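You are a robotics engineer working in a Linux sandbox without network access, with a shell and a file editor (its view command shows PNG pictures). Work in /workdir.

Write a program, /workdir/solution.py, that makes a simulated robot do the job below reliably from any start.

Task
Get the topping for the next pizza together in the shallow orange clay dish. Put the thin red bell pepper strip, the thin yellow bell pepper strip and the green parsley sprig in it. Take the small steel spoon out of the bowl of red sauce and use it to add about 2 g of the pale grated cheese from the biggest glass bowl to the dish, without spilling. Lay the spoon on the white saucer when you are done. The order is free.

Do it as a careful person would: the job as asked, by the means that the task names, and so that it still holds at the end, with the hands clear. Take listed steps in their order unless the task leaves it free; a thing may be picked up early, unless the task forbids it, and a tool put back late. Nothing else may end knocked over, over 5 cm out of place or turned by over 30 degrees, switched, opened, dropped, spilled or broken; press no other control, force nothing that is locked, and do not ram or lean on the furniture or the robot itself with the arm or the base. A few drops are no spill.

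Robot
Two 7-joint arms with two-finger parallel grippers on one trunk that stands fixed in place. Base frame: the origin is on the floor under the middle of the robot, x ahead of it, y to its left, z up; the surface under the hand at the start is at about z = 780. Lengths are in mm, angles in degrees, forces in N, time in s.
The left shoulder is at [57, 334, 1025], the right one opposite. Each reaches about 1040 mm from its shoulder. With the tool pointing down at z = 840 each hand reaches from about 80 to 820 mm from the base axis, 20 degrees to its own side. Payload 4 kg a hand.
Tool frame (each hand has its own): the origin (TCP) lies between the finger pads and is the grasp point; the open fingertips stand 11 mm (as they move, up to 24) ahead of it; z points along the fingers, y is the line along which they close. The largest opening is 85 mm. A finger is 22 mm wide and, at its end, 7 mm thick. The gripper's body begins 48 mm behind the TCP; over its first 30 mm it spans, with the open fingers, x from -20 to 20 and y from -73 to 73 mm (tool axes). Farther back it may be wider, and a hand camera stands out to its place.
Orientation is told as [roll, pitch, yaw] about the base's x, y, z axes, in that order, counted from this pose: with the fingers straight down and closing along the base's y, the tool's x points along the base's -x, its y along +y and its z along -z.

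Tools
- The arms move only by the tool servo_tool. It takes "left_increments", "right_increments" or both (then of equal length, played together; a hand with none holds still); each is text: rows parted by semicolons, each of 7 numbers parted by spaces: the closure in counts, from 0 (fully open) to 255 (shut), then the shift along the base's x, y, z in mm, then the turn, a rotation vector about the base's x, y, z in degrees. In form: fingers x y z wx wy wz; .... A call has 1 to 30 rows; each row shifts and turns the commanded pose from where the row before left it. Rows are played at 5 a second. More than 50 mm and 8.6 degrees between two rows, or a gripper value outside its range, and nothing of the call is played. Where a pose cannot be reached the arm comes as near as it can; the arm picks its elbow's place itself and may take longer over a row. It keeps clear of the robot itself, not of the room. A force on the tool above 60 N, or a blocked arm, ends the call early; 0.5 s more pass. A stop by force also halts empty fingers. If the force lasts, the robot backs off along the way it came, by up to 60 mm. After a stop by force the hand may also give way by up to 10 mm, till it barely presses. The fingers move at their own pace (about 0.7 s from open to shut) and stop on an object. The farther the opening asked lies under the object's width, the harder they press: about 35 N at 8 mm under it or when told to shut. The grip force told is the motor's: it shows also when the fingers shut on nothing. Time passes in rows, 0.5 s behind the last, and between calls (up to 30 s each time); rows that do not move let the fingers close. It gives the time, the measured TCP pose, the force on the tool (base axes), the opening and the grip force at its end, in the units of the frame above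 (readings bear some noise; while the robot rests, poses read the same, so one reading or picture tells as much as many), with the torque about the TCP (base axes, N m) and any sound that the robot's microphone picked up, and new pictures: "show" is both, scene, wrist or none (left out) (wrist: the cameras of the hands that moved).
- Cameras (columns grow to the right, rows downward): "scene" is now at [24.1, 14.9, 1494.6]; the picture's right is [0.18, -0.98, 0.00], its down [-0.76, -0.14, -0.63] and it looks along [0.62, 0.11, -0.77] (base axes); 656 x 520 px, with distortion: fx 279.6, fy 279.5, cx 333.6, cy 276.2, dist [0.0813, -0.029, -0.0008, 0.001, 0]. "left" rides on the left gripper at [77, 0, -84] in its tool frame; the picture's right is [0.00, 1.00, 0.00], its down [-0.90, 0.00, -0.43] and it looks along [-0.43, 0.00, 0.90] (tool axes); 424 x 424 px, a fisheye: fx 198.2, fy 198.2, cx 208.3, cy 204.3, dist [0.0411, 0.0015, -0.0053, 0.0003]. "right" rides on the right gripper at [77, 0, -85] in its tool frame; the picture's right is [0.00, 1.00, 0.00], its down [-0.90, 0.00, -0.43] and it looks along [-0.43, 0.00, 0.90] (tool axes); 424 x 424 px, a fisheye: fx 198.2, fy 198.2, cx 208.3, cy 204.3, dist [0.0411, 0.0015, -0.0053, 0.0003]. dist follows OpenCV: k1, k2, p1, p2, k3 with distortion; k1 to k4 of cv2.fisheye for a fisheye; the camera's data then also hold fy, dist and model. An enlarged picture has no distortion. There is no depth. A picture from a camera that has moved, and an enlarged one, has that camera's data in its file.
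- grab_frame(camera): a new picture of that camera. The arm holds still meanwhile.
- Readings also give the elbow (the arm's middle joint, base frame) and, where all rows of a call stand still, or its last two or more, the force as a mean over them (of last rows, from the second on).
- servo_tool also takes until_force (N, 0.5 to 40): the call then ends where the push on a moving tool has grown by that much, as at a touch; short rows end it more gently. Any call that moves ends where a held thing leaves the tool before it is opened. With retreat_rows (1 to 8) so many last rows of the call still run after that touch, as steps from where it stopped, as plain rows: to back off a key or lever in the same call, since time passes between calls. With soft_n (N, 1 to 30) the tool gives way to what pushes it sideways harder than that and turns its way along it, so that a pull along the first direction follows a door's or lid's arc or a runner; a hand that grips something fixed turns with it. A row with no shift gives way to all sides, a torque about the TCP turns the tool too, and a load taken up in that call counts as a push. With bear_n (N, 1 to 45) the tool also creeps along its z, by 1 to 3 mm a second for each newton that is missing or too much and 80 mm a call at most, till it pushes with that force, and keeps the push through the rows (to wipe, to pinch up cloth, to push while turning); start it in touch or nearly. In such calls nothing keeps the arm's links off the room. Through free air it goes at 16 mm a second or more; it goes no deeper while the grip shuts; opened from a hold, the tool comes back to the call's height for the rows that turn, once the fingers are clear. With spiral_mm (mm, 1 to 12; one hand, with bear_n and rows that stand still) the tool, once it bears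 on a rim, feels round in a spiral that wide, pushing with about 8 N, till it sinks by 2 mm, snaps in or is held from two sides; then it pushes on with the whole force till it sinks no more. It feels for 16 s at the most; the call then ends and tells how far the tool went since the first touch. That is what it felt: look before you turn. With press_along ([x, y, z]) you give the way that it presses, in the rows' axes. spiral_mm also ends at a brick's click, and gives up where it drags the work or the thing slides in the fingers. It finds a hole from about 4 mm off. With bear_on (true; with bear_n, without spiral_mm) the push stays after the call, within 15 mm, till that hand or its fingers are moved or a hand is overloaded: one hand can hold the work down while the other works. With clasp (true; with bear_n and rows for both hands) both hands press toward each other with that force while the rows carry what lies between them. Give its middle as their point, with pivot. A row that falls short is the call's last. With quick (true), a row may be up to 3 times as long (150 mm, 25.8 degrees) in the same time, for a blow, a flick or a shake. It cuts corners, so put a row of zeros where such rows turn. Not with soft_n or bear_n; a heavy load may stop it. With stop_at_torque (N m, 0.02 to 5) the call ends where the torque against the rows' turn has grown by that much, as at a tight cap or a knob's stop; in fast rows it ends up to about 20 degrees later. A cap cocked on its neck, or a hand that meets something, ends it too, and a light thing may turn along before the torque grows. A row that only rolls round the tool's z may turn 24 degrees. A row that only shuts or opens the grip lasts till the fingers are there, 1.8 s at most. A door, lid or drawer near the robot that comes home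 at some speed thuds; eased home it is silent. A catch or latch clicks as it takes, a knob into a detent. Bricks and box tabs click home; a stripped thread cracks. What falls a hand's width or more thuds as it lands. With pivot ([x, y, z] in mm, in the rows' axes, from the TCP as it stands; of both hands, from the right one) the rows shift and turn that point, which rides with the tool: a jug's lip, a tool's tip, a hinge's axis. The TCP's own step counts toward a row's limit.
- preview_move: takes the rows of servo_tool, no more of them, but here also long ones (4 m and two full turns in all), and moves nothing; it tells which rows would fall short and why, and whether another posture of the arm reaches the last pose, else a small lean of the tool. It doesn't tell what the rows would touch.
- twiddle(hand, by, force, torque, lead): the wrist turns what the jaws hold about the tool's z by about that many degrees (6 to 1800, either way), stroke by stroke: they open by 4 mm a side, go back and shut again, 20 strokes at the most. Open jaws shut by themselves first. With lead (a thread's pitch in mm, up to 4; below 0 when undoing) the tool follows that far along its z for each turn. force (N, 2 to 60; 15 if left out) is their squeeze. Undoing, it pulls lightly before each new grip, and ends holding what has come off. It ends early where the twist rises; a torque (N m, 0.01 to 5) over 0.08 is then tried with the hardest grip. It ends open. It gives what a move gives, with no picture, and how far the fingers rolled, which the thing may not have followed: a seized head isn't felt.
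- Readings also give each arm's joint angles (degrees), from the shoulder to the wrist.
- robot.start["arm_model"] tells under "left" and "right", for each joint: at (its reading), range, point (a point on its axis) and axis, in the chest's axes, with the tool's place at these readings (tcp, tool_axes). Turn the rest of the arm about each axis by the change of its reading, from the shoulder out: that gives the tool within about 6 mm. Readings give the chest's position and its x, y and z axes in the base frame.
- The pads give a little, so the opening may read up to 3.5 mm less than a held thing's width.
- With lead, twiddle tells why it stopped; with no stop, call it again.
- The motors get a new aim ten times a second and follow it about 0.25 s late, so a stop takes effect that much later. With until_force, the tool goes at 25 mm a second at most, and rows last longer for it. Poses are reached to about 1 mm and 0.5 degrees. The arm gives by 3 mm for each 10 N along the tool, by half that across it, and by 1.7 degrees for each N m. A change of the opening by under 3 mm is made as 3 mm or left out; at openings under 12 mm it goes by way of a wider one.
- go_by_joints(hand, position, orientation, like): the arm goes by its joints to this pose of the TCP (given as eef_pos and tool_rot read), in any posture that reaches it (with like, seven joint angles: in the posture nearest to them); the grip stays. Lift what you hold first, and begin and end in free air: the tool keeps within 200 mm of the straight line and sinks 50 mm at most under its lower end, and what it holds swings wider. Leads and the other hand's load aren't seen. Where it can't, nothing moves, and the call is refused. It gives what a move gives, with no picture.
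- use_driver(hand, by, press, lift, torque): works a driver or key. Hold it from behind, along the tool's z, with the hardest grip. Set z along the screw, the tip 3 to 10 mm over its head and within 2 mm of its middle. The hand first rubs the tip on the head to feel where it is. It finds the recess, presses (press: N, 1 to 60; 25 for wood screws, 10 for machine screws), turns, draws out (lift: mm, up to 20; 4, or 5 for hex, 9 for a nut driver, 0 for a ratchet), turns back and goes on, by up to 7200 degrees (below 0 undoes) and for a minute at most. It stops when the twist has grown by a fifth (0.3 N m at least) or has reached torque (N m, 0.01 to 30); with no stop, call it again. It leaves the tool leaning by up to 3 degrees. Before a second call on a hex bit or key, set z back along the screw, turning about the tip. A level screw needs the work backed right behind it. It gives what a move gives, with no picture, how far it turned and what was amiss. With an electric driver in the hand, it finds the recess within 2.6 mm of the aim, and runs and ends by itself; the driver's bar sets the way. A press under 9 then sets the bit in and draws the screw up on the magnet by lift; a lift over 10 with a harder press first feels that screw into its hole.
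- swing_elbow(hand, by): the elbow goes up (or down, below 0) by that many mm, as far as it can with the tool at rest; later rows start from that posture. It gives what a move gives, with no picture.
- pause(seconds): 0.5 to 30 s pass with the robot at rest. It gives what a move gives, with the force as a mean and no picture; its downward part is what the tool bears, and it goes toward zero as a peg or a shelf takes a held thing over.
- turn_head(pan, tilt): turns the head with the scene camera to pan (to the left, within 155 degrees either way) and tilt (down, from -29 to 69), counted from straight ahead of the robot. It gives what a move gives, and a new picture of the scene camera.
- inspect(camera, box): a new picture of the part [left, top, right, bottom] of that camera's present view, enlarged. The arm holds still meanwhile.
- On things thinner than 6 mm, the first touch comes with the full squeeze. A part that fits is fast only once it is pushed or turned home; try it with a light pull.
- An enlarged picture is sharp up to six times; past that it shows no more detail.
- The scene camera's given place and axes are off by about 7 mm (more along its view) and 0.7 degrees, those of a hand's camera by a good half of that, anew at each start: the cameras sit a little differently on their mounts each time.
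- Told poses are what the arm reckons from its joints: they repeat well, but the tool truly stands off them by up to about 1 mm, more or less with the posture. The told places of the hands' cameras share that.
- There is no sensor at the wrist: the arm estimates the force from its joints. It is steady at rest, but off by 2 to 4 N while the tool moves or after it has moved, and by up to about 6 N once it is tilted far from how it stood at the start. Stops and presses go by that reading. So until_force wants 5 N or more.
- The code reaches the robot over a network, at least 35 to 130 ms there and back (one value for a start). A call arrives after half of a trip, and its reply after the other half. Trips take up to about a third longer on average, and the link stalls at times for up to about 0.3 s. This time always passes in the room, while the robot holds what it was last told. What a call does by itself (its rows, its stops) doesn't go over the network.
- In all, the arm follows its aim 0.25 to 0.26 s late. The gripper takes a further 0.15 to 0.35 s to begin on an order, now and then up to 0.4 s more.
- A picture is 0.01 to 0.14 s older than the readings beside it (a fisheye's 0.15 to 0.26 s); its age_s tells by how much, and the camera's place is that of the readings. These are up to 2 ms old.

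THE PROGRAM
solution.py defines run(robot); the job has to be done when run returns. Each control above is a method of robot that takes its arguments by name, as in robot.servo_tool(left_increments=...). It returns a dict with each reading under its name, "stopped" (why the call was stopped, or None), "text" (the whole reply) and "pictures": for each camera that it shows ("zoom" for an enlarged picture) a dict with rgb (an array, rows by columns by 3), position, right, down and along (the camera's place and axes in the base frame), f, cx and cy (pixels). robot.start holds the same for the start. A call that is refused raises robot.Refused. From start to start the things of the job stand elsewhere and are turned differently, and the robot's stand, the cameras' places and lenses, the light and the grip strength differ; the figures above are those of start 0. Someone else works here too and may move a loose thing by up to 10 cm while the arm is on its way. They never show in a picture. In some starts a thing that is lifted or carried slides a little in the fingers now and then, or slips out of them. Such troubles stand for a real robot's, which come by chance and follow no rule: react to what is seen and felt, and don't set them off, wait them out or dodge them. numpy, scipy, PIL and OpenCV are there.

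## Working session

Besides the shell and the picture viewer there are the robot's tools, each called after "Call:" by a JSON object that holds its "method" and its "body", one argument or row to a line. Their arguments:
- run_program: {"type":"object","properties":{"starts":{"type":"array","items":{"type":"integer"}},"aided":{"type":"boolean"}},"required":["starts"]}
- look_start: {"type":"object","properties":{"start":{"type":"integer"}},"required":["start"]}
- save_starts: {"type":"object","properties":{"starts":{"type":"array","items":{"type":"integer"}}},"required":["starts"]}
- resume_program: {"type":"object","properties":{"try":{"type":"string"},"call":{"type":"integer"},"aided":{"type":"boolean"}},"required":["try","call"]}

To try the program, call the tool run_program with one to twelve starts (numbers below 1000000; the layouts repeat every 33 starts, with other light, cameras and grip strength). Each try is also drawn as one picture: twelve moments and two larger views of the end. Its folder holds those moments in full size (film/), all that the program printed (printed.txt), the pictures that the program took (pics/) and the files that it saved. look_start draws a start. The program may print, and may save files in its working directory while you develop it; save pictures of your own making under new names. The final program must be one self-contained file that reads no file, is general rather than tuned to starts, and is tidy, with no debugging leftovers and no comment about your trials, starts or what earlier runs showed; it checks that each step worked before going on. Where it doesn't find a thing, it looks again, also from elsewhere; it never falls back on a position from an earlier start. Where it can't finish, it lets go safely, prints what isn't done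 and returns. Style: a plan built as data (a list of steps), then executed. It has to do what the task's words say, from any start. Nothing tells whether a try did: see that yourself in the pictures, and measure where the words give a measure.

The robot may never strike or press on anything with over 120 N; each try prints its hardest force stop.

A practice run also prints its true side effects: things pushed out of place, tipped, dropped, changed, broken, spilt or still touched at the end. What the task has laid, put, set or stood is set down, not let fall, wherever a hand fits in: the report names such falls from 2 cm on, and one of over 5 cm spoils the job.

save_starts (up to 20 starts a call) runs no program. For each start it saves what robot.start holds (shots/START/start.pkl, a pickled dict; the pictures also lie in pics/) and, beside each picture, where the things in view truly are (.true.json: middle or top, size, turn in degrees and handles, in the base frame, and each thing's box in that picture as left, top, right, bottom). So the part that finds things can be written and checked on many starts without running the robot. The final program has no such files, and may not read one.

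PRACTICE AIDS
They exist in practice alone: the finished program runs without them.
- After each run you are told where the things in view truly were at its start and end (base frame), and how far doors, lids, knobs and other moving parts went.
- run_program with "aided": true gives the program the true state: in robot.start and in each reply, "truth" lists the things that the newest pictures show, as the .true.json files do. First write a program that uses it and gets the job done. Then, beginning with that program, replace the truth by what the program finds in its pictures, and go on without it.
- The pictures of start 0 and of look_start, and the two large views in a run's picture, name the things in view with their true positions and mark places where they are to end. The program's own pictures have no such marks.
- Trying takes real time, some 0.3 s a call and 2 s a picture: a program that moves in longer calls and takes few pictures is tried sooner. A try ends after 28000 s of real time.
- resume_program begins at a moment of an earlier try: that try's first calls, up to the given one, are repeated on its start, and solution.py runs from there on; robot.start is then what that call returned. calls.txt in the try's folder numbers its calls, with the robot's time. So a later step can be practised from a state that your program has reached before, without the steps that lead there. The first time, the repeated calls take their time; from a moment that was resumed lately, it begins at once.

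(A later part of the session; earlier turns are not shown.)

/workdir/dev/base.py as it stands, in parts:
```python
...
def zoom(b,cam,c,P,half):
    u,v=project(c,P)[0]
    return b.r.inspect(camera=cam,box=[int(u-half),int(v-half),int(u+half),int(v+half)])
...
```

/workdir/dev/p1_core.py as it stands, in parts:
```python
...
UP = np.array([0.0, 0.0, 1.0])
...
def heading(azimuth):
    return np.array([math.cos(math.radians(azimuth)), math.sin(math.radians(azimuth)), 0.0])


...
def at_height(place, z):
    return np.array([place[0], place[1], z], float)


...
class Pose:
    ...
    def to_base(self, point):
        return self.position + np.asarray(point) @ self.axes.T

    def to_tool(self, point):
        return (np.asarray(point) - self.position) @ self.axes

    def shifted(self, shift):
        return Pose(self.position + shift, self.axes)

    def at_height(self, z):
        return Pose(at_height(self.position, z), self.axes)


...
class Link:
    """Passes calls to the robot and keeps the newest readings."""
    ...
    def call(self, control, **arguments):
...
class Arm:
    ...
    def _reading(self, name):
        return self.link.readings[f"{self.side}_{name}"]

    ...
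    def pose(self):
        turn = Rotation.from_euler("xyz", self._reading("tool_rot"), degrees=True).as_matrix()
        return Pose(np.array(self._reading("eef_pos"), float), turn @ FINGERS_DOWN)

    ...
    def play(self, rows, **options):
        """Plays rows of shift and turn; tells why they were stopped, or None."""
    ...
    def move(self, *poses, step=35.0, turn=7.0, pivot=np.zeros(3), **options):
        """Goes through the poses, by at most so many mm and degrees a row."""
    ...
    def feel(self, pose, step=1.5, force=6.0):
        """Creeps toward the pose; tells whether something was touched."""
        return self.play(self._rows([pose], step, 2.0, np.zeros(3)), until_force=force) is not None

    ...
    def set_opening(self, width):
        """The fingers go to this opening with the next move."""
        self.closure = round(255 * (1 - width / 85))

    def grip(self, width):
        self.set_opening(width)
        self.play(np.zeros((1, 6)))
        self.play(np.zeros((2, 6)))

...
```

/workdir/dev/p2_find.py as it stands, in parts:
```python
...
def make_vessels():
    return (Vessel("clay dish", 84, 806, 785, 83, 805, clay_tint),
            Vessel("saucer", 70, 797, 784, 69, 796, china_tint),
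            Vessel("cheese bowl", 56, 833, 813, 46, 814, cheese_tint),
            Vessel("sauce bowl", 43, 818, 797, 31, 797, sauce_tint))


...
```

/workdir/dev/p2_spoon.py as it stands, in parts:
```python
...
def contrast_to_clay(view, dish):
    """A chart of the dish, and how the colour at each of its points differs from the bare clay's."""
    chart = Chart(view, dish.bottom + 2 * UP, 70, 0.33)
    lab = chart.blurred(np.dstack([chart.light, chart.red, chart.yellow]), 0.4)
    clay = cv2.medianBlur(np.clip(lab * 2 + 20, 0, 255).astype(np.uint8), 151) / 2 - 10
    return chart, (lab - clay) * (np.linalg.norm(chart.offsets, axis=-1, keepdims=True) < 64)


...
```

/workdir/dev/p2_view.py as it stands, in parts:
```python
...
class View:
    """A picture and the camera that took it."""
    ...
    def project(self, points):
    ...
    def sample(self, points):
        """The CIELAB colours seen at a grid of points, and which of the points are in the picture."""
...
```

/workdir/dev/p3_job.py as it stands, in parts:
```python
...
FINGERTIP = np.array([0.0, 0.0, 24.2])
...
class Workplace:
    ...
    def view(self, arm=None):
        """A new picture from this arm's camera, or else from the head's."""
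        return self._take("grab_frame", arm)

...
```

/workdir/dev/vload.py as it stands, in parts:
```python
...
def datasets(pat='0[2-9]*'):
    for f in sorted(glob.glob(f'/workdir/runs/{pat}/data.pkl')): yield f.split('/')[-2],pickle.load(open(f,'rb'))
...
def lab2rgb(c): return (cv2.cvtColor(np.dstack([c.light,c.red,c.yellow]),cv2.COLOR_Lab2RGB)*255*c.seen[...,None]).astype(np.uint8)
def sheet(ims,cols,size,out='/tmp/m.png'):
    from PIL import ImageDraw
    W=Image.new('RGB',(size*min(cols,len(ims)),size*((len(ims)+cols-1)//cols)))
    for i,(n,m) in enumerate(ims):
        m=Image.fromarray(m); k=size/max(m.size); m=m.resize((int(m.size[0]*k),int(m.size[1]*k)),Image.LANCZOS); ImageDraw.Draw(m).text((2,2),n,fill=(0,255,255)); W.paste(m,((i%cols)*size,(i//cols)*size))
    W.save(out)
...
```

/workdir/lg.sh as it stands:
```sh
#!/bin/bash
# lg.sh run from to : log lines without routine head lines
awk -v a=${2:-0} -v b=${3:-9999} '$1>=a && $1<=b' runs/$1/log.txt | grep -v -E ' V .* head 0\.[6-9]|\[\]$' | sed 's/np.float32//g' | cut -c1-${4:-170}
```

View /tmp/m.png

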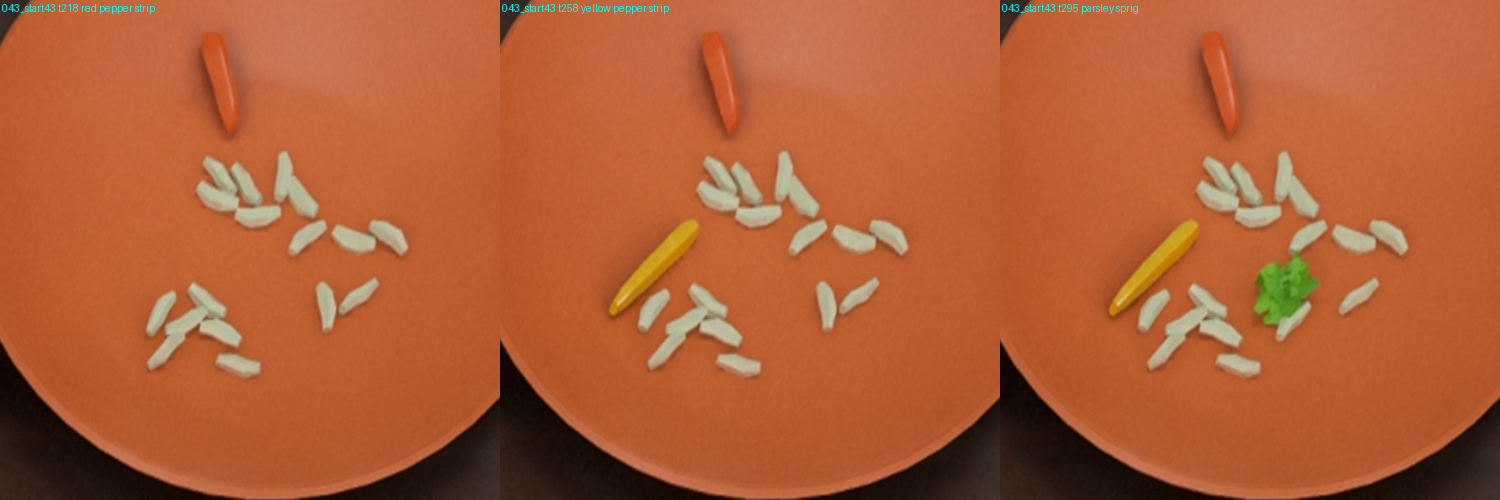

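View /workdir/runs/043_start43/film.png

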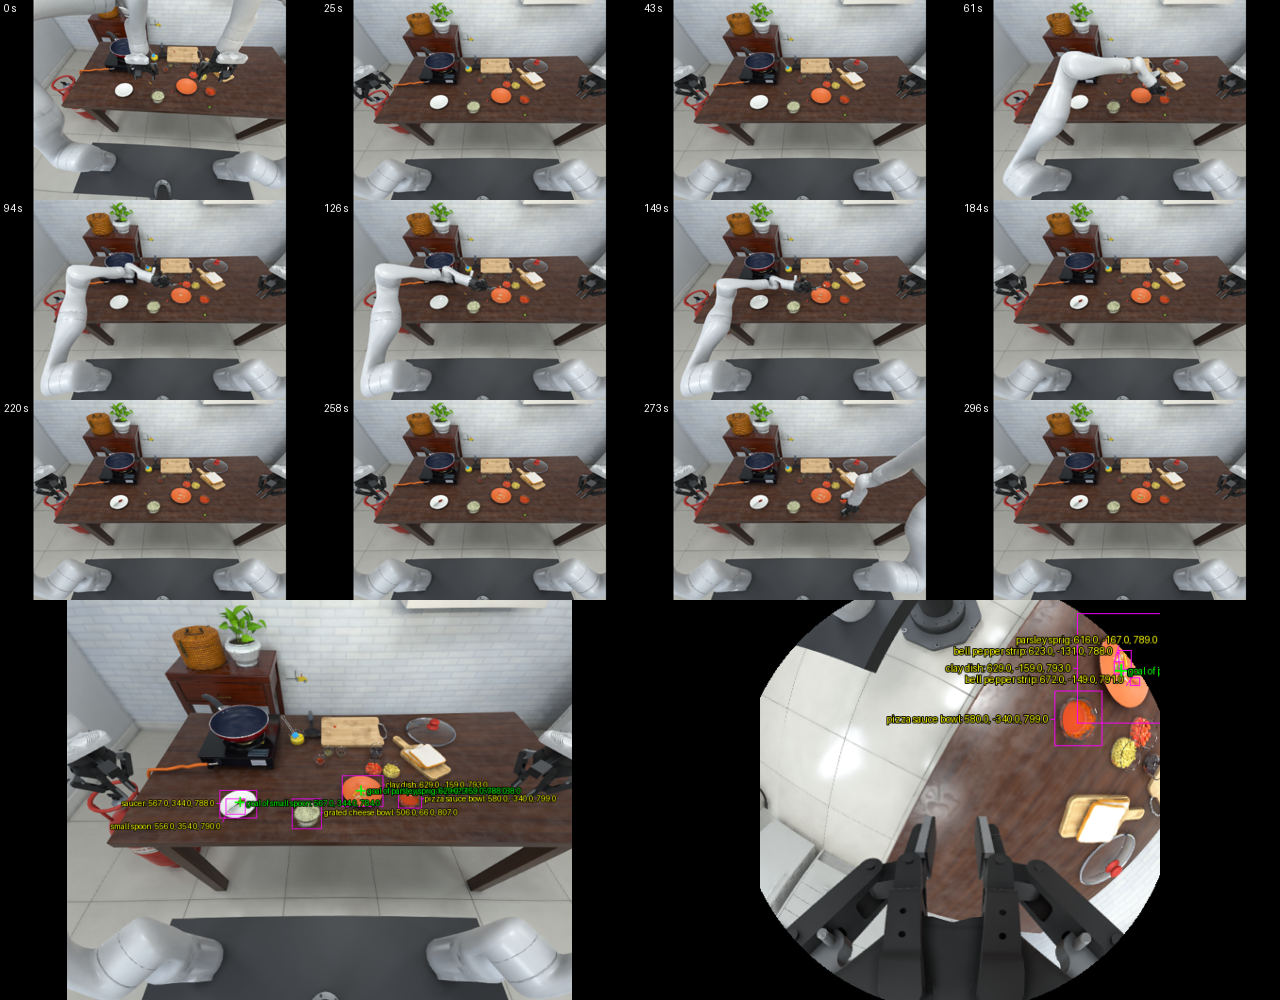

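```bash
cd /workdir && awk '$2>=196 && $2<=219' runs/043_start43/calls.txt; ./lg.sh 043_start33 185 217 150;  awk '$2>=194 && $2<=217' runs/043_start33/calls.txt; cat dev/e24.py; cat dev/x_common.py
```

```text
134 196.1 s servo_tool
135 196.9 s servo_tool
136 198.1 s servo_tool
137 199.1 s servo_tool
138 200.7 s servo_tool
139 205.9 s servo_tool
140 206.0 s grab_frame
141 206.8 s servo_tool
142 208.4 s servo_tool
143 209.6 s servo_tool
144 210.7 s servo_tool
145 212.3 s servo_tool
146 213.3 s servo_tool
147 214.5 s servo_tool
148 218.2 s servo_tool
149 218.3 s grab_frame
150 218.5 s inspect
 187.8 M red pepper strip hand [(1.0, [485.4, -58.1], 99, None)]
 187.8 G right az 99 room 48 clear 21
 189.0 M red pepper strip hand [(0.99, [485.0, -57.5], 100, None)]
 194.2 stopped: stopped in row 10 (right hand): the force on the tool changed by as much as was asked; the commanded pose now lies on the row's line, 
 197.0 grip right 3.5 -> 6.0 7.8 z 804.4
 197.0 WAY [[485, -58, 823], [520, -80, 823], [616, -141, 823]]
 202.2 V clay dish hand 0.66 err None at [592.0, -138.0]
 206.7 grip right 16.0 -> 16.1 0.0 z 817.5
 216.4 JOINTS right [-59.  19. -43.  89.  13.  78. 135.] [-60.  19. -43.  89.  13.  78. 135.]
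 216.4 M red pepper strip head [((0.42), [633.5, -131.2], -162, None)]
 216.4 == put the yellow pepper strip in the dish
141 194.2 s servo_tool
142 194.9 s servo_tool
143 196.1 s servo_tool
144 197.0 s servo_tool
145 198.6 s servo_tool
146 202.2 s servo_tool
147 202.2 s grab_frame
148 203.0 s servo_tool
149 204.6 s servo_tool
150 205.7 s servo_tool
151 206.7 s servo_tool
152 208.9 s servo_tool
153 209.9 s servo_tool
154 210.8 s servo_tool
155 214.4 s servo_tool
156 216.4 s go_by_joints
157 216.4 s grab_frame
158 216.5 s inspect

def ask(A,w,n=1):
    A.set_opening(w); t=A.link.readings['time_s']
    s=A.play(np.zeros((n,6)))
    return f"{w}>{A.width}/{A._reading('grip_force')}({A.link.readings['time_s']-t:.1f}){'!' if s else ''}"
def sprig(A):
    r=A.link.call('grab_frame',camera=A.side)
    return [t for t in r['truth'] if 'parsley' in t['name']][0]
def run(robot):
    L=Link(robot); A=Arm(L,'right'); A.set_opening(32); A.shift(4*UP); rng=np.random.default_rng(SEED)
    A.move(A.pose.at_height(825),step=10); t=sprig(A)
    for rel,asks in TRIALS:
        if np.hypot(t['centre'][0]-420,t['centre'][1]+243)>15: print('drifted'); break
        az=min((t['yaw']+rel-90+180*k for k in range(-3,4)),key=lambda a:abs(a-110))
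        P=Pose(at_height(np.array(t['centre'])+np.r_[rng.uniform(-1.5,1.5,2),0],Z),tool_axes(az))
        A.move(P.at_height(825),P.shifted(2*UP),step=10); A.shift((Z-A.pose.position[2])*UP)
        if abs(Z-A.pose.position[2])>0.2: A.shift((Z-A.pose.position[2])*UP)
        A.link.call('inspect',camera='right',box=[168,215,248,295]); out=[]; z=A.pose.position[2]
        for w in asks:
            out+=[ask(A,w)]
            if A._reading('grip_force')>1.5: out+=[ask(A,w,2)]; break
        A.play([[0,0,5,0,0,0]]*2); out+=[f"up {A.width}/{A._reading('grip_force')}"]; A.play([np.r_[(np.array([420,-243])-A.pose.position[:2])/2,-5,0,0,0]]*2)
        print(rel,t['yaw'],t['tilt'],f'z{z}',*out)
        A.set_opening(32); A.play(np.zeros((1,6))); A.move(A.pose.at_height(825),step=10); t=sprig(A)

# ---- experiment helpers
C_TOOL=np.array([31.5,0,72.7])
def project(c,P):
    d=np.atleast_2d(np.array(P,float))-c['position']
    x,y,z=d@c['right'],d@c['down'],d@c['along']
    m=c.get('model'); k=c.get('dist')
    if m=='fisheye':
        r=np.hypot(x,y)+1e-9; t=np.arctan2(r,z); td=t*(1+k[0]*t**2+k[1]*t**4+k[2]*t**6+k[3]*t**8)
        a,b=x/r*td,y/r*td
    else:
        a,b=x/z,y/z
        if k is not None:
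            r2=a*a+b*b; f=1+k[0]*r2+k[1]*r2**2+k[4]*r2**3
            a,b=a*f+2*k[2]*a*b+k[3]*(r2+2*a*a),b*f+k[2]*(r2+2*b*b)+2*k[3]*a*b
    return np.stack([c['cx']+c['f']*a,c['cy']+c.get('fy',c['f'])*b],-1)
def xzoom(L,cam,c,P,half):
    u,v=project(c,P)[0]
    return L.call('inspect',camera=cam,box=[int(u-half),int(v-half),int(u+half),int(v+half)])
def sp(c,az,h,z,t,roll=0): return Pose.placing(C_TOOL,at_height(c,z)+h*heading(az),tool_axes(az,54-t,roll))
def say(A,tag=''):
    L=A.link.readings; h=A.side
    print(tag,'t',L['time_s'],L[h+'_eef_pos'],L[h+'_tool_rot'],'F',L[h+'_contact_force'],'w',L[h+'_grip_width'],'gf',L[h+'_grip_force'],'J',np.round(L[h+'_joint angles']).astype(int).tolist())
class Truth(dict):
    def upd(s,r):
        for t in r.get('truth') or []:
            if 'centre' in t and 'size' in t:
                n=t['name']+(str(int(t['size'][0])) if 'strip' in t['name'] else '')
                if n in s and np.linalg.norm(np.array(t['centre'])-s[n]['centre'])>3 and n!='small spoon' and max(t['centre'][2],s[n]['centre'][2])<t['foot_top_z'][1]+1 and abs(t['centre'][2]-s[n]['centre'][2])<2: print('MOVED',n,s[n]['centre'],t['centre'],r.get('time_s'))
                s[n]=t
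        return r
def xgrasp(L,A,T):
    az=-54; u=heading(az); R=tool_axes(az,30); A.set_opening(28)
    for k in range(2):
        end=at_height(T['pizza sauce bowl']['centre'],0)+[-36.4,50.9,830.7]
        g=Pose.placing(np.array([0,0,24.]),end+16*u+[0,0,-10.7],R)
        if k==0: A.move(A.pose.at_height(1000),g.shifted(-110*R[:,2]).at_height(1000))
        A.move(g.shifted(-(110,50)[k]*R[:,2]),show='wrist'); T.upd(L.readings)
    A.move(g.shifted(-20*R[:,2]),step=10); A.feel(g,5,8); A.grip(0); say(A,'grip')
    A.move(g.shifted(25*UP),step=5); A.move(g.shifted(110*UP),step=15)
```

```bash
cd /workdir && cat > dev/e25.py <<'E'

def strip(A,tag):
    r=A.link.call('grab_frame',camera=A.side)
    p=A.pose; v=View(r['pictures'][A.side]); u=v.project(p.to_base(FINGERTIP))
    A.link.call('inspect',camera=A.side,box=[int(u[0]-45),int(u[1]-45),int(u[0]+45),int(u[1]+45)])
    t=[t for t in r['truth'] if 'strip' in t['name'] and t['size'][0]<28]
    print(tag,A.link.readings['time_s'],p.position,A.width,A._reading('grip_force'),[(x['centre'],np.round(p.to_tool(x['centre']),1).tolist(),x['yaw'],x['tilt']) for x in t])
def run(robot):
    L=Link(robot); A=Arm(L,'right'); A.set_opening(3.5)
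    strip(A,'carry')
    P=A.pose.at_height(817.3)
    A.move(P.shifted(20*UP),step=15); strip(A,'low')
    A.feel(P,step=4); strip(A,'down')
    A.grip(16); strip(A,'open')
    for z in (825,840,860,880):
        A.move(A.pose.at_height(z),step=15); strip(A,z)
E
cat dev/p1_core.py dev/p2_view.py dev/p2_find.py dev/p2_spoon.py dev/p3_job.py dev/e25.py > solution.py
```

```text
(no output)
```

Call:
{"method": "resume_program", "body": {
  "try": "043_start33",
  "call": 147,
  "aided": true
}}

```text
start 33: the program ran to its end; ended at 211 s after 24 calls; force stops 0; side effects: none; picture: runs/044_start33/film.png
truly, at the start (base frame, mm): bell pepper strip middle [384.0, 206.0, 782.0], turned -28.0 degrees; clay dish middle [590.0, -140.0, 793.0], turned -90.0 degrees; bell pepper strip middle [486.0, -59.0, 782.0], turned 100.0 degrees; parsley sprig middle [398.0, -5.0, 784.0], turned -61.0 degrees; small spoon middle [518.0, -324.0, 806.0], turned 126.0 degrees; grated cheese bowl middle [511.0, 73.0, 807.0], turned -55.0 degrees; saucer top [506.0, 334.0, 784.0], turned 150.0 degrees; pizza sauce bowl middle [530.0, -340.0, 799.0], turned 90.0 degrees; saucer middle [506.0, 334.0, 788.0], turned 150.0 degrees; diced tomato bowl middle [721.0, -228.0, 799.0], turned -90.0 degrees; sweetcorn bowl middle [705.0, -306.0, 799.0], turned -90.0 degrees; olive bowl middle [828.0, -254.0, 803.0], turned -90.0 degrees; pizza seasoning bowl middle [830.0, -84.0, 795.0], turned -90.0 degrees; chilli flake bowl middle [773.0, 18.0, 795.0], turned -90.0 degrees; pan support middle [853.0, 366.0, 883.0], turned -90.0 degrees; oregano bowl middle [835.0, -23.0, 795.0], turned -90.0 degrees
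truly, at the end (base frame, mm): bell pepper strip middle [384.0, 206.0, 782.0], turned -28.0 degrees; clay dish middle [590.0, -140.0, 793.0], turned -90.0 degrees; bell pepper strip middle [612.0, -141.0, 790.0], turned 27.0 degrees; parsley sprig middle [398.0, -5.0, 784.0], turned -61.0 degrees; small spoon middle [491.0, 348.0, 792.0], turned 147.0 degrees; grated cheese bowl middle [511.0, 73.0, 807.0], turned -55.0 degrees; saucer top [506.0, 334.0, 784.0], turned 150.0 degrees; diced tomato bowl middle [721.0, -228.0, 799.0], turned -90.0 degrees; sweetcorn bowl middle [705.0, -306.0, 799.0], turned -90.0 degrees; pizza sauce bowl middle [531.0, -340.0, 799.0], turned 89.0 degrees; pizza seasoning bowl middle [830.0, -84.0, 795.0], turned -90.0 degrees; chilli flake bowl middle [773.0, 18.0, 795.0], turned -90.0 degrees; olive bowl middle [828.0, -254.0, 803.0], turned -90.0 degrees; oregano bowl middle [835.0, -23.0, 795.0], turned -90.0 degrees; saucer middle [506.0, 334.0, 788.0], turned 150.0 degrees; bread slice middle [794.0, -458.0, 800.0]
carry 202.2 [ 616.  -140.1  846.5] 5.5 7.2 [([614.0, -140.0, 824.0], [-1.8, -0.8, 22.5], 19.0, 0)]
low 203.1 [ 615.9 -140.1  837.3] 5.5 7.9 [([614.0, -140.0, 815.0], [-1.7, -0.8, 22.3], 19.0, 0)]
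down 205.0 [ 615.5 -140.4  817.4] 5.5 8.1 [([614.0, -140.0, 796.0], [-1.2, -0.9, 21.4], 19.0, 0)]
open 207.2 [ 616.6 -140.3  817.6] 16.1 0.0 [([612.0, -142.0, 790.0], [-4.9, 0.0, 27.6], 28.0, 12)]
825 208.0 [ 616.1 -140.4  824.9] 16.1 0.2 [([612.0, -142.0, 790.0], [-4.4, 0.1, 34.9], 28.0, 12)]
840 209.1 [ 616.3 -140.4  839.4] 16.1 0.1 [([612.0, -142.0, 790.0], [-4.6, 0.1, 49.4], 28.0, 12)]
860 210.1 [ 616.1 -140.3  860.9] 16.1 0.0 [([612.0, -141.0, 790.0], [-4.1, -0.7, 70.9], 27.0, 12)]
880 211.2 [ 615.9 -140.3  879.6] 16.1 0.0 [([612.0, -141.0, 790.0], [-3.9, -0.6, 89.6], 27.0, 12)]
```

```bash
cd /workdir && cat > dev/e25b.py <<'E'

def strip(A,tag):
    r=A.link.call('grab_frame',camera=A.side)
    p=A.pose; v=View(r['pictures'][A.side]); u=v.project(p.to_base(FINGERTIP))
    A.link.call('inspect',camera=A.side,box=[int(u[0]-45),int(u[1]-45),int(u[0]+45),int(u[1]+45)])
    t=[t for t in r['truth'] if 'strip' in t['name'] and t['size'][0]<28]
    print(tag,A.link.readings['time_s'],p.position,A.width,A._reading('grip_force'),[(x['centre'],np.round(p.to_tool(x['centre']),1).tolist(),x['yaw'],x['tilt']) for x in t])
def run(robot):
    L=Link(robot); A=Arm(L,'right'); A.set_opening(16)
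    strip(A,'open')
    for z in (825,840,860,880):
        A.move(A.pose.at_height(z),step=15); strip(A,z)
E
cat dev/p1_core.py dev/p2_view.py dev/p2_find.py dev/p2_spoon.py dev/p3_job.py dev/e25b.py > solution.py
```

```text
(no output)
```

Call:
{"method": "resume_program", "body": {
  "try": "043_start33",
  "call": 151,
  "aided": true
}}

```text
start 33: the program ran to its end; ended at 211 s after 14 calls; force stops 0; side effects: none; picture: runs/045_start33/film.png
truly, at the start (base frame, mm): bell pepper strip middle [384.0, 206.0, 782.0], turned -28.0 degrees; clay dish middle [590.0, -140.0, 793.0], turned -90.0 degrees; bell pepper strip middle [486.0, -59.0, 782.0], turned 100.0 degrees; parsley sprig middle [398.0, -5.0, 784.0], turned -61.0 degrees; small spoon middle [518.0, -324.0, 806.0], turned 126.0 degrees; grated cheese bowl middle [511.0, 73.0, 807.0], turned -55.0 degrees; saucer top [506.0, 334.0, 784.0], turned 150.0 degrees; pizza sauce bowl middle [530.0, -340.0, 799.0], turned 90.0 degrees; saucer middle [506.0, 334.0, 788.0], turned 150.0 degrees; diced tomato bowl middle [721.0, -228.0, 799.0], turned -90.0 degrees; sweetcorn bowl middle [705.0, -306.0, 799.0], turned -90.0 degrees; olive bowl middle [828.0, -254.0, 803.0], turned -90.0 degrees; pizza seasoning bowl middle [830.0, -84.0, 795.0], turned -90.0 degrees; chilli flake bowl middle [773.0, 18.0, 795.0], turned -90.0 degrees; pan support middle [853.0, 366.0, 883.0], turned -90.0 degrees; oregano bowl middle [835.0, -23.0, 795.0], turned -90.0 degrees
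truly, at the end (base frame, mm): bell pepper strip middle [384.0, 206.0, 782.0], turned -28.0 degrees; clay dish middle [590.0, -140.0, 793.0], turned -90.0 degrees; bell pepper strip middle [632.0, -130.0, 789.0], turned -161.0 degrees; parsley sprig middle [398.0, -5.0, 784.0], turned -61.0 degrees; small spoon middle [491.0, 348.0, 792.0], turned 147.0 degrees; grated cheese bowl middle [511.0, 73.0, 807.0], turned -55.0 degrees; saucer top [506.0, 334.0, 784.0], turned 150.0 degrees; diced tomato bowl middle [721.0, -228.0, 799.0], turned -90.0 degrees; sweetcorn bowl middle [705.0, -306.0, 799.0], turned -90.0 degrees; pizza sauce bowl middle [531.0, -340.0, 799.0], turned 89.0 degrees; pizza seasoning bowl middle [830.0, -84.0, 795.0], turned -90.0 degrees; chilli flake bowl middle [773.0, 18.0, 795.0], turned -90.0 degrees; olive bowl middle [828.0, -254.0, 803.0], turned -90.0 degrees; oregano bowl middle [835.0, -23.0, 795.0], turned -90.0 degrees; saucer middle [506.0, 334.0, 788.0], turned 150.0 degrees; bread slice middle [794.0, -458.0, 800.0]
open 206.7 [ 615.9 -138.2  817.3] 16.1 0.1 [([632.0, -130.0, 789.0], [17.7, -2.2, 28.4], -161.0, 170)]
825 207.5 [ 616.4 -138.4  825.2] 16.1 0.0 [([632.0, -130.0, 789.0], [17.3, -2.4, 36.3], -161.0, 170)]
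840 208.5 [ 616.  -137.6  840.3] 16.1 0.1 [([632.0, -130.0, 789.0], [17.3, -1.5, 51.4], -161.0, 170)]
860 209.6 [ 616.2 -138.2  859.5] 16.1 0.1 [([632.0, -130.0, 789.0], [17.2, -2.0, 70.6], -161.0, 170)]
880 210.8 [ 615.8 -138.3  879.8] 16.1 0.0 [([632.0, -130.0, 789.0], [17.4, -1.8, 90.9], -161.0, 170)]
```

```bash
cd /workdir && cat > dev/e25c.py <<'E'

def strip(A,tag):
    r=A.link.call('grab_frame',camera=A.side)
    p=A.pose; v=View(r['pictures'][A.side]); u=v.project(p.to_base(FINGERTIP))
    A.link.call('inspect',camera=A.side,box=[int(u[0]-45),int(u[1]-45),int(u[0]+45),int(u[1]+45)])
    t=[t for t in r['truth'] if 'strip' in t['name'] and t['size'][0]<28]
    print(tag,A.link.readings['time_s'],p.position,A.width,A._reading('grip_force'),[(x['centre'],np.round(p.to_tool(x['centre']),1).tolist(),x['yaw'],x['tilt']) for x in t])
def run(robot):
    L=Link(robot); A=Arm(L,'right'); A.set_opening(3.5)
    strip(A,'down')
    A.set_opening(16); A.play(np.zeros((1,6)))
    for k in range(3): strip(A,'open')
E
cat dev/p1_core.py dev/p2_view.py dev/p2_find.py dev/p2_spoon.py dev/p3_job.py dev/e25c.py > solution.py
```

```text
(no output)
```

Call:
{"method": "resume_program", "body": {
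  "try": "043_start33",
  "call": 149,
  "aided": true
}}

```text
start 33: the program ran to its end; ended at 206 s after 9 calls; force stops 0; side effects: none; picture: runs/046_start33/film.png
truly, at the start (base frame, mm): bell pepper strip middle [384.0, 206.0, 782.0], turned -28.0 degrees; clay dish middle [590.0, -140.0, 793.0], turned -90.0 degrees; bell pepper strip middle [486.0, -59.0, 782.0], turned 100.0 degrees; parsley sprig middle [398.0, -5.0, 784.0], turned -61.0 degrees; small spoon middle [518.0, -324.0, 806.0], turned 126.0 degrees; grated cheese bowl middle [511.0, 73.0, 807.0], turned -55.0 degrees; saucer top [506.0, 334.0, 784.0], turned 150.0 degrees; pizza sauce bowl middle [530.0, -340.0, 799.0], turned 90.0 degrees; saucer middle [506.0, 334.0, 788.0], turned 150.0 degrees; diced tomato bowl middle [721.0, -228.0, 799.0], turned -90.0 degrees; sweetcorn bowl middle [705.0, -306.0, 799.0], turned -90.0 degrees; olive bowl middle [828.0, -254.0, 803.0], turned -90.0 degrees; pizza seasoning bowl middle [830.0, -84.0, 795.0], turned -90.0 degrees; chilli flake bowl middle [773.0, 18.0, 795.0], turned -90.0 degrees; pan support middle [853.0, 366.0, 883.0], turned -90.0 degrees; oregano bowl middle [835.0, -23.0, 795.0], turned -90.0 degrees
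truly, at the end (base frame, mm): bell pepper strip middle [384.0, 206.0, 782.0], turned -28.0 degrees; clay dish middle [590.0, -140.0, 793.0], turned -90.0 degrees; bell pepper strip middle [632.0, -131.0, 789.0], turned -170.0 degrees; parsley sprig middle [398.0, -5.0, 784.0], turned -61.0 degrees; small spoon middle [491.0, 348.0, 792.0], turned 147.0 degrees; grated cheese bowl middle [511.0, 73.0, 807.0], turned -55.0 degrees; saucer top [506.0, 334.0, 784.0], turned 150.0 degrees; diced tomato bowl middle [721.0, -228.0, 799.0], turned -90.0 degrees; sweetcorn bowl middle [705.0, -306.0, 799.0], turned -90.0 degrees; pizza sauce bowl middle [531.0, -340.0, 799.0], turned 89.0 degrees; pizza seasoning bowl middle [830.0, -84.0, 795.0], turned -90.0 degrees; chilli flake bowl middle [773.0, 18.0, 795.0], turned -90.0 degrees; olive bowl middle [828.0, -254.0, 803.0], turned -90.0 degrees; oregano bowl middle [835.0, -23.0, 795.0], turned -90.0 degrees; saucer middle [506.0, 334.0, 788.0], turned 150.0 degrees; serving board middle [814.0, -444.0, 788.0], turned -60.0 degrees
down 204.6 [ 615.9 -138.1  817.4] 5.5 7.5 [([614.0, -138.0, 795.0], [-1.8, -0.8, 22.4], 20.0, 1)]
open 205.8 [ 615.9 -138.2  817.6] 16.1 0.0 [([632.0, -131.0, 789.0], [17.4, -1.2, 28.7], -170.0, 170)]
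open 205.8 [ 615.9 -138.2  817.6] 16.1 0.0 [([632.0, -131.0, 789.0], [17.4, -1.2, 28.7], -170.0, 170)]
open 205.8 [ 615.9 -138.2  817.6] 16.1 0.0 [([632.0, -131.0, 789.0], [17.4, -1.2, 28.7], -170.0, 170)]
```

```bash
cd /workdir && cat > dev/e25d.py <<'E'

def strip(A,tag):
    r=A.link.call('grab_frame',camera=A.side)
    p=A.pose; v=View(r['pictures'][A.side]); u=v.project(p.to_base(FINGERTIP))
    A.link.call('inspect',camera=A.side,box=[int(u[0]-45),int(u[1]-45),int(u[0]+45),int(u[1]+45)])
    t=[t for t in r['truth'] if 'strip' in t['name'] and t['size'][0]<28]
    print(tag,A.link.readings['time_s'],p.position,A.width,A._reading('grip_force'),[(x['centre'],np.round(p.to_tool(x['centre']),1).tolist(),x['yaw'],x['tilt']) for x in t])
def run(robot):
    L=Link(robot); A=Arm(L,'right'); A.set_opening(3.5)
    strip(A,'down')
    P=A.pose
    A.move(P.shifted(30*UP),P.shifted([-140,30,30]),P.shifted([-140,30,-5]),step=15)
    strip(A,'table')
    A.set_opening(16); A.play(np.zeros((1,6)))
    strip(A,'open')
E
cat dev/p1_core.py dev/p2_view.py dev/p2_find.py dev/p2_spoon.py dev/p3_job.py dev/e25d.py > solution.py; ls runs/046_start33/pics | tail -8
```

```text
185_right.json
185_right.png
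186_zoom.json
186_zoom.png
187_right.json
187_right.png
188_zoom.json
188_zoom.png
```

Call:
{"method": "resume_program", "body": {
  "try": "043_start33",
  "call": 149,
  "aided": true
}}

```text
start 33: the program ran to its end; ended at 210 s after 8 calls; force stops 0; side effects: none; picture: runs/047_start33/film.png
truly, at the start (base frame, mm): bell pepper strip middle [384.0, 206.0, 782.0], turned -28.0 degrees; clay dish middle [590.0, -140.0, 793.0], turned -90.0 degrees; bell pepper strip middle [486.0, -59.0, 782.0], turned 100.0 degrees; parsley sprig middle [398.0, -5.0, 784.0], turned -61.0 degrees; small spoon middle [518.0, -324.0, 806.0], turned 126.0 degrees; grated cheese bowl middle [511.0, 73.0, 807.0], turned -55.0 degrees; saucer top [506.0, 334.0, 784.0], turned 150.0 degrees; pizza sauce bowl middle [530.0, -340.0, 799.0], turned 90.0 degrees; saucer middle [506.0, 334.0, 788.0], turned 150.0 degrees; diced tomato bowl middle [721.0, -228.0, 799.0], turned -90.0 degrees; sweetcorn bowl middle [705.0, -306.0, 799.0], turned -90.0 degrees; olive bowl middle [828.0, -254.0, 803.0], turned -90.0 degrees; pizza seasoning bowl middle [830.0, -84.0, 795.0], turned -90.0 degrees; chilli flake bowl middle [773.0, 18.0, 795.0], turned -90.0 degrees; pan support middle [853.0, 366.0, 883.0], turned -90.0 degrees; oregano bowl middle [835.0, -23.0, 795.0], turned -90.0 degrees
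truly, at the end (base frame, mm): bell pepper strip middle [384.0, 206.0, 782.0], turned -28.0 degrees; clay dish middle [590.0, -140.0, 793.0], turned -90.0 degrees; bell pepper strip middle [474.0, -108.0, 782.0], turned 19.0 degrees; parsley sprig middle [398.0, -5.0, 784.0], turned -61.0 degrees; small spoon middle [491.0, 348.0, 792.0], turned 147.0 degrees; grated cheese bowl middle [511.0, 73.0, 807.0], turned -55.0 degrees; saucer top [506.0, 334.0, 784.0], turned 150.0 degrees; pizza sauce bowl middle [531.0, -340.0, 799.0], turned 89.0 degrees; diced tomato bowl middle [721.0, -228.0, 799.0], turned -90.0 degrees; sweetcorn bowl middle [705.0, -306.0, 799.0], turned -90.0 degrees; chilli flake bowl middle [773.0, 18.0, 795.0], turned -90.0 degrees; saucer middle [506.0, 334.0, 788.0], turned 150.0 degrees; pizza seasoning bowl middle [830.0, -84.0, 795.0], turned -90.0 degrees; oregano bowl middle [835.0, -23.0, 795.0], turned -90.0 degrees; olive bowl middle [828.0, -254.0, 803.0], turned -90.0 degrees
down 204.6 [ 615.9 -138.1  817.4] 5.5 7.5 [([614.0, -138.0, 795.0], [-1.8, -0.8, 22.4], 20.0, 1)]
table 208.2 [ 476.3 -107.7  812.5] 5.5 7.9 [([474.0, -108.0, 790.0], [-2.3, -0.5, 22.5], 20.0, 0)]
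open 209.4 [ 476.3 -107.6  812.6] 16.1 0.1 [([474.0, -108.0, 782.0], [-2.3, -0.5, 30.6], 19.0, 0)]
```

```bash
cd /workdir && python - <<'E'
exec(open('/workdir/dev/vload.py').read())
ims=[]
for r,n in (('044_start33',4),('046_start33',2)):
    fs=sorted(glob.glob(f'/workdir/runs/{r}/pics/*zoom.png'))
    k=8 if r[:3]=='044' else 4
    for f in fs[-k:][:n][-2:]: ims.append((r+f[-12:],np.array(Image.open(f).convert('RGB'))))
sheet(ims,4,390)
E
```

```text
(no output)
```

View /tmp/m.png

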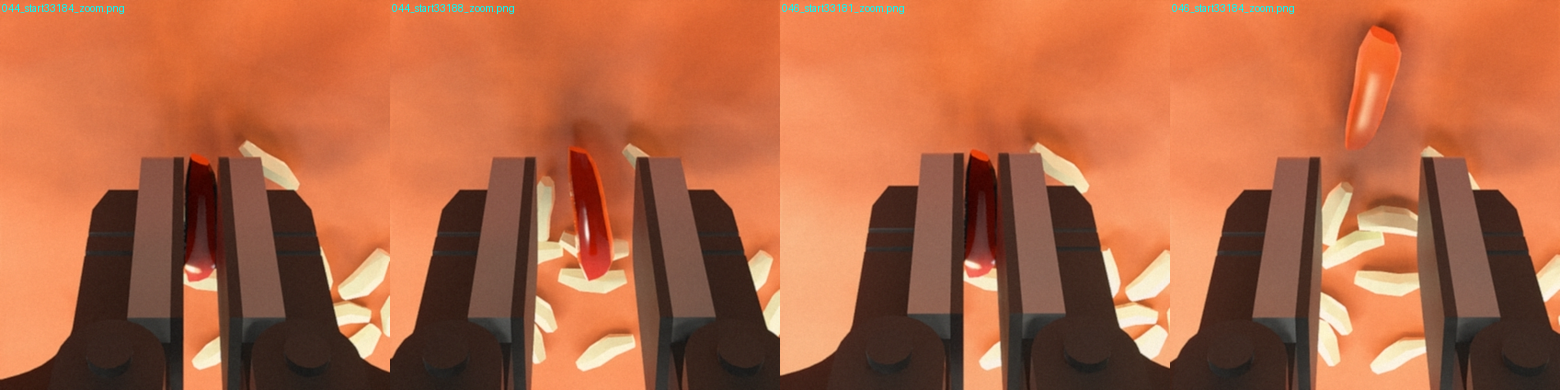

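```bash
cd /workdir && cat > /tmp/free.py <<'E'
exec(open('/workdir/dev/vload.py').read())
def bare_spot(gaps, chart, length, width, azimuths):
    best=None
    xy=chart.offsets
    for az in azimuths:
        half=(length-width)/2
        steps=np.linspace(-half,half,7)[:,None]*heading(az)[:2]/chart.cell
        room=np.min([np.roll(gaps,np.round(s).astype(int),(0,1)) for s in steps],axis=0)-width/2
        merit=np.minimum(room,5)-np.linalg.norm(xy,axis=-1)/20
        i=np.unravel_index(merit.argmax(),merit.shape)
        if best is None or merit[i]>best[0]: best=(merit[i],xy[i],az,room[i])
    return best
ims=[];res=[]
for r,D in datasets('04[23]*'):
    d=[d for d in D if d['tag']=='count'][-1]
    dish=make_vessels()[0]; dish.place=d['place']
    chart,contrast=contrast_to_clay(View(d['pic'],d['shift']),dish)
    taken=(np.linalg.norm(contrast,axis=-1)>15)|(np.linalg.norm(chart.offsets,axis=-1)>42)
    im=lab2rgb(chart).copy(); out=[]
    for L,W in ((32,6),(23,6),(20,19)):
        gaps=cv2.distanceTransform((~taken).astype(np.uint8),cv2.DIST_L2,5)*chart.cell
        m,p,az,room=bare_spot(gaps,chart,L,W,range(-45,46,15))
        e=[tuple(np.round(((p+s*(L-W)/2*heading(az)[:2])/chart.cell+212)[::-1]).astype(int).tolist()) for s in (-1,1)]
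        t=taken.astype(np.uint8); cv2.line(t,*e,1,int(W/chart.cell)); taken=t>0
        cv2.line(im,*e,(0,0,255),int(W/chart.cell)); out.append(round(float(room),1))
    res.append(out); ims.append((r+str(out),np.ascontiguousarray(im[::-1,::-1])))
print(res); sheet(ims,5,300)
E
python /tmp/free.py
```

```text
[[5.0, 5.0, 3.3], [5.0, 5.1, 3.0], [5.1, 5.1, 4.0], [5.0, 5.1, 2.3], [5.0, 5.2, 2.2], [5.2, 5.0, 1.5], [5.0, 5.2, 3.6], [5.7, 5.1, 4.3], [5.0, 5.1, 2.4], [5.0, 5.0, 3.5], [5.1, 5.0, 1.6], [4.0, 5.1, 2.8], [5.1, 4.9, 4.0], [5.1, 5.0, 3.7], [5.1, 5.1, 1.6], [5.2, 5.1, 4.0], [5.2, 5.1, 3.2], [5.1, 5.1, 1.1], [5.1, 5.1, 2.6], [5.2, 5.0, 1.8]]
```

View /tmp/m.png

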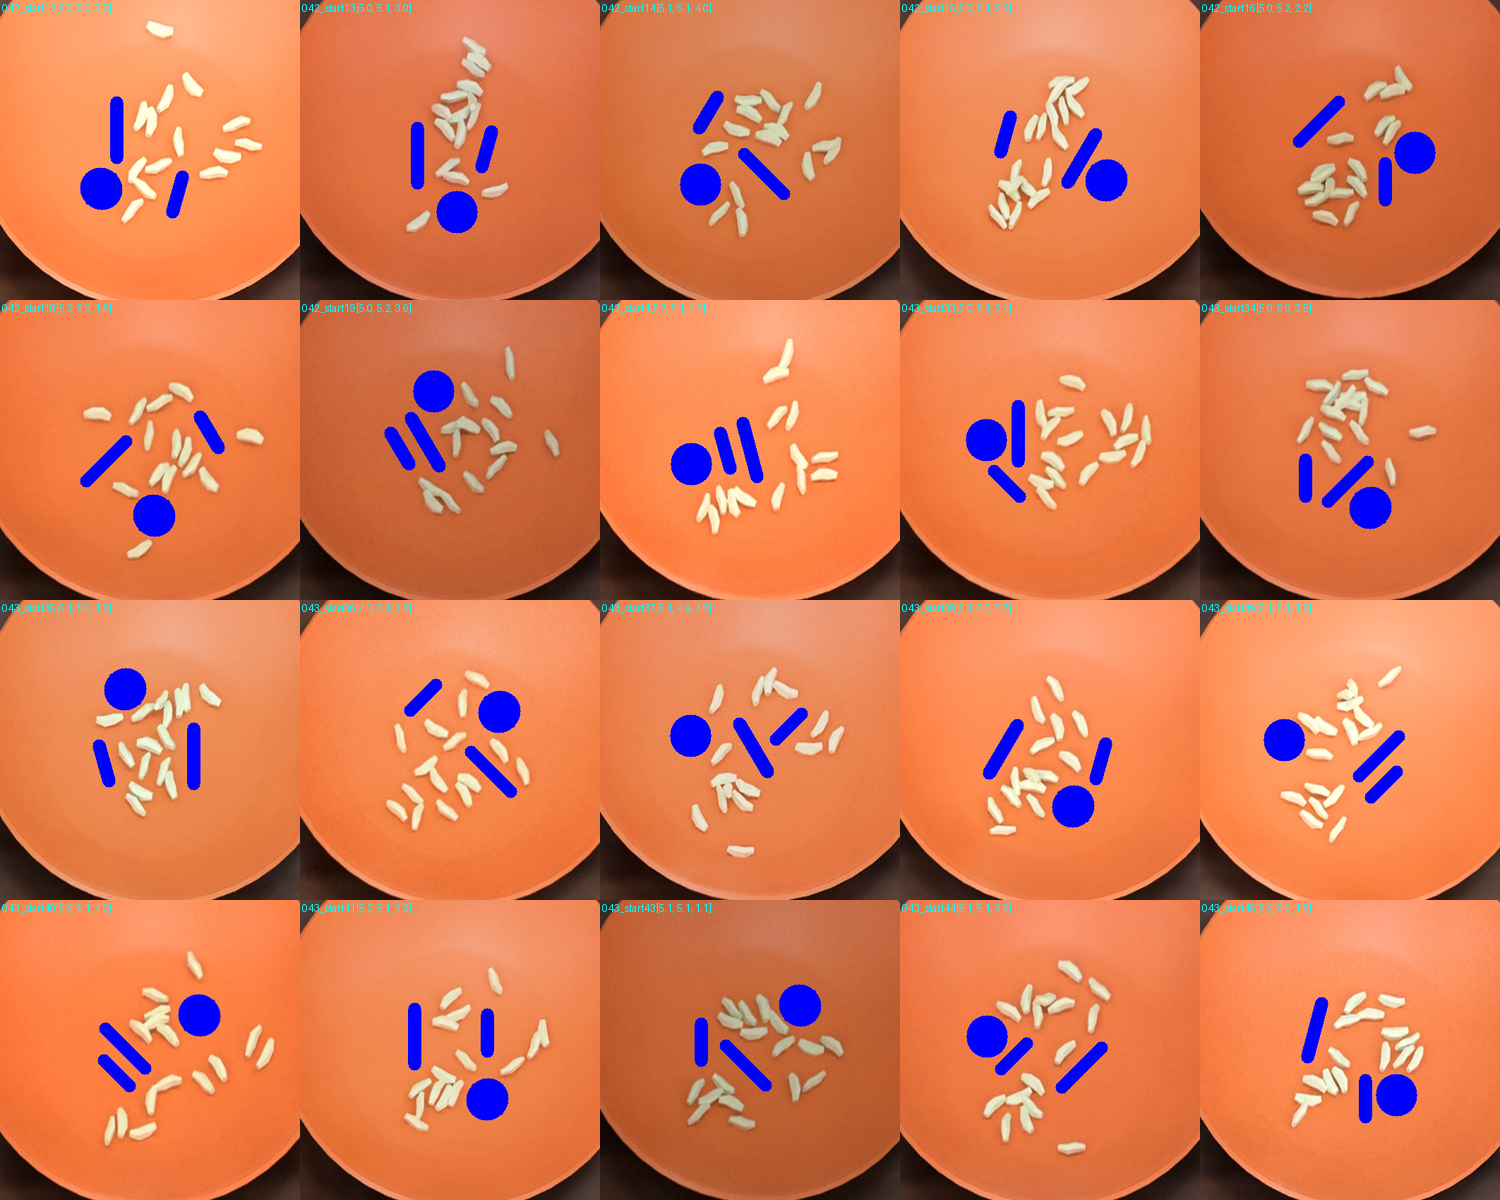

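```bash
cd /workdir && cat > /tmp/col.py <<'E'
exec(open('/workdir/dev/vload.py').read())
def col(view,c,yaw,L):
    pts=np.array(c,float)+np.linspace(-L*.3,L*.3,9)[:,None,None]*heading(yaw)+np.linspace(-1.2,1.2,3)[None,:,None]*heading(yaw+90)+UP*1.5
    lab,seen=view.sample(pts); m=np.median(lab.reshape(-1,3),0)
    return m
def f(m): return f"L{m[0]:.0f} a{m[1]:.0f} b{m[2]:.0f} h{np.degrees(np.arctan2(m[2],m[1])):.0f} C{np.hypot(m[1],m[2]):.0f}"
for r,D in datasets('0[24]*'):
    seen=set()
    for d in D:
        if d['tag']=='morsel' and 'strip' in d['name']:
            t=d['truth'].get('bell pepper strip23' if 'red' in d['name'] else 'bell pepper strip32')
            v=View(d['pic'],d['shift']); cam='hand' if v.camera.position[2]<1300 else 'head'
            if t and t.get('tilt',0)>45 and np.abs(np.array(t['centre'])-d['middle'])[:2].max()<d['reach'] and (cam,t['tilt']) not in seen:
                seen.add((cam,t['tilt']))
                print(r,d['name'][:3],cam,t['centre'],t['tilt'],f(col(v,t['centre'],t['yaw'],t['size'][0])),'| ground',f(col(v,np.array(t['centre'])+12*heading(t['yaw']+90),t['yaw'],20)))
E
python /tmp/col.py
```

```text
026_start10 red head [672.0, -158.0, 789.0] 169 L59 a37 b37 h45 C52 | ground L68 a33 b42 h51 C54
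026_start10 red hand [672.0, -158.0, 789.0] 169 L71 a25 b28 h48 C37 | ground L65 a30 b38 h51 C48
026_start2 yel head [578.0, -84.0, 792.0] 103 L86 a2 b46 h87 C46 | ground L72 a28 b39 h55 C48
026_start9 red head [640.0, -49.0, 790.0] 138 L55 a45 b51 h48 C68 | ground L53 a35 b43 h50 C55
026_start9 red hand [640.0, -49.0, 790.0] 138 L62 a42 b47 h48 C63 | ground L71 a17 b27 h57 C32
026_start9 yel head [629.0, -1.0, 788.0] 90 L52 a37 b45 h50 C59 | ground L56 a38 b48 h51 C61
027_start11 yel head [581.0, -15.0, 788.0] 90 L76 a10 b73 h82 C74 | ground L59 a42 b49 h49 C64
027_start17 red head [630.0, -31.0, 787.0] 180 L64 a51 b56 h48 C76 | ground L67 a43 b49 h49 C65
027_start42 red head [673.0, -36.0, 787.0] 180 L64 a50 b57 h49 C76 | ground L67 a44 b53 h50 C69
027_start5 yel head [522.0, -84.0, 788.0] 90 L75 a25 b70 h70 C74 | ground L71 a14 b31 h66 C34
042_start12 red head [572.0, -140.0, 788.0] 90 L64 a46 b54 h50 C70 | ground L74 a32 b44 h54 C54
042_start13 red head [621.0, -126.0, 787.0] 180 L60 a45 b50 h48 C67 | ground L60 a37 b38 h46 C53
042_start14 red head [571.0, -129.0, 788.0] 90 L58 a39 b46 h50 C60 | ground L60 a33 b40 h50 C52
042_start16 yel head [630.0, -64.0, 788.0] 90 L49 a32 b45 h54 C55 | ground L57 a41 b47 h49 C62
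042_start19 red head [622.0, -83.0, 787.0] 180 L54 a43 b47 h48 C64 | ground L57 a35 b39 h48 C53
```

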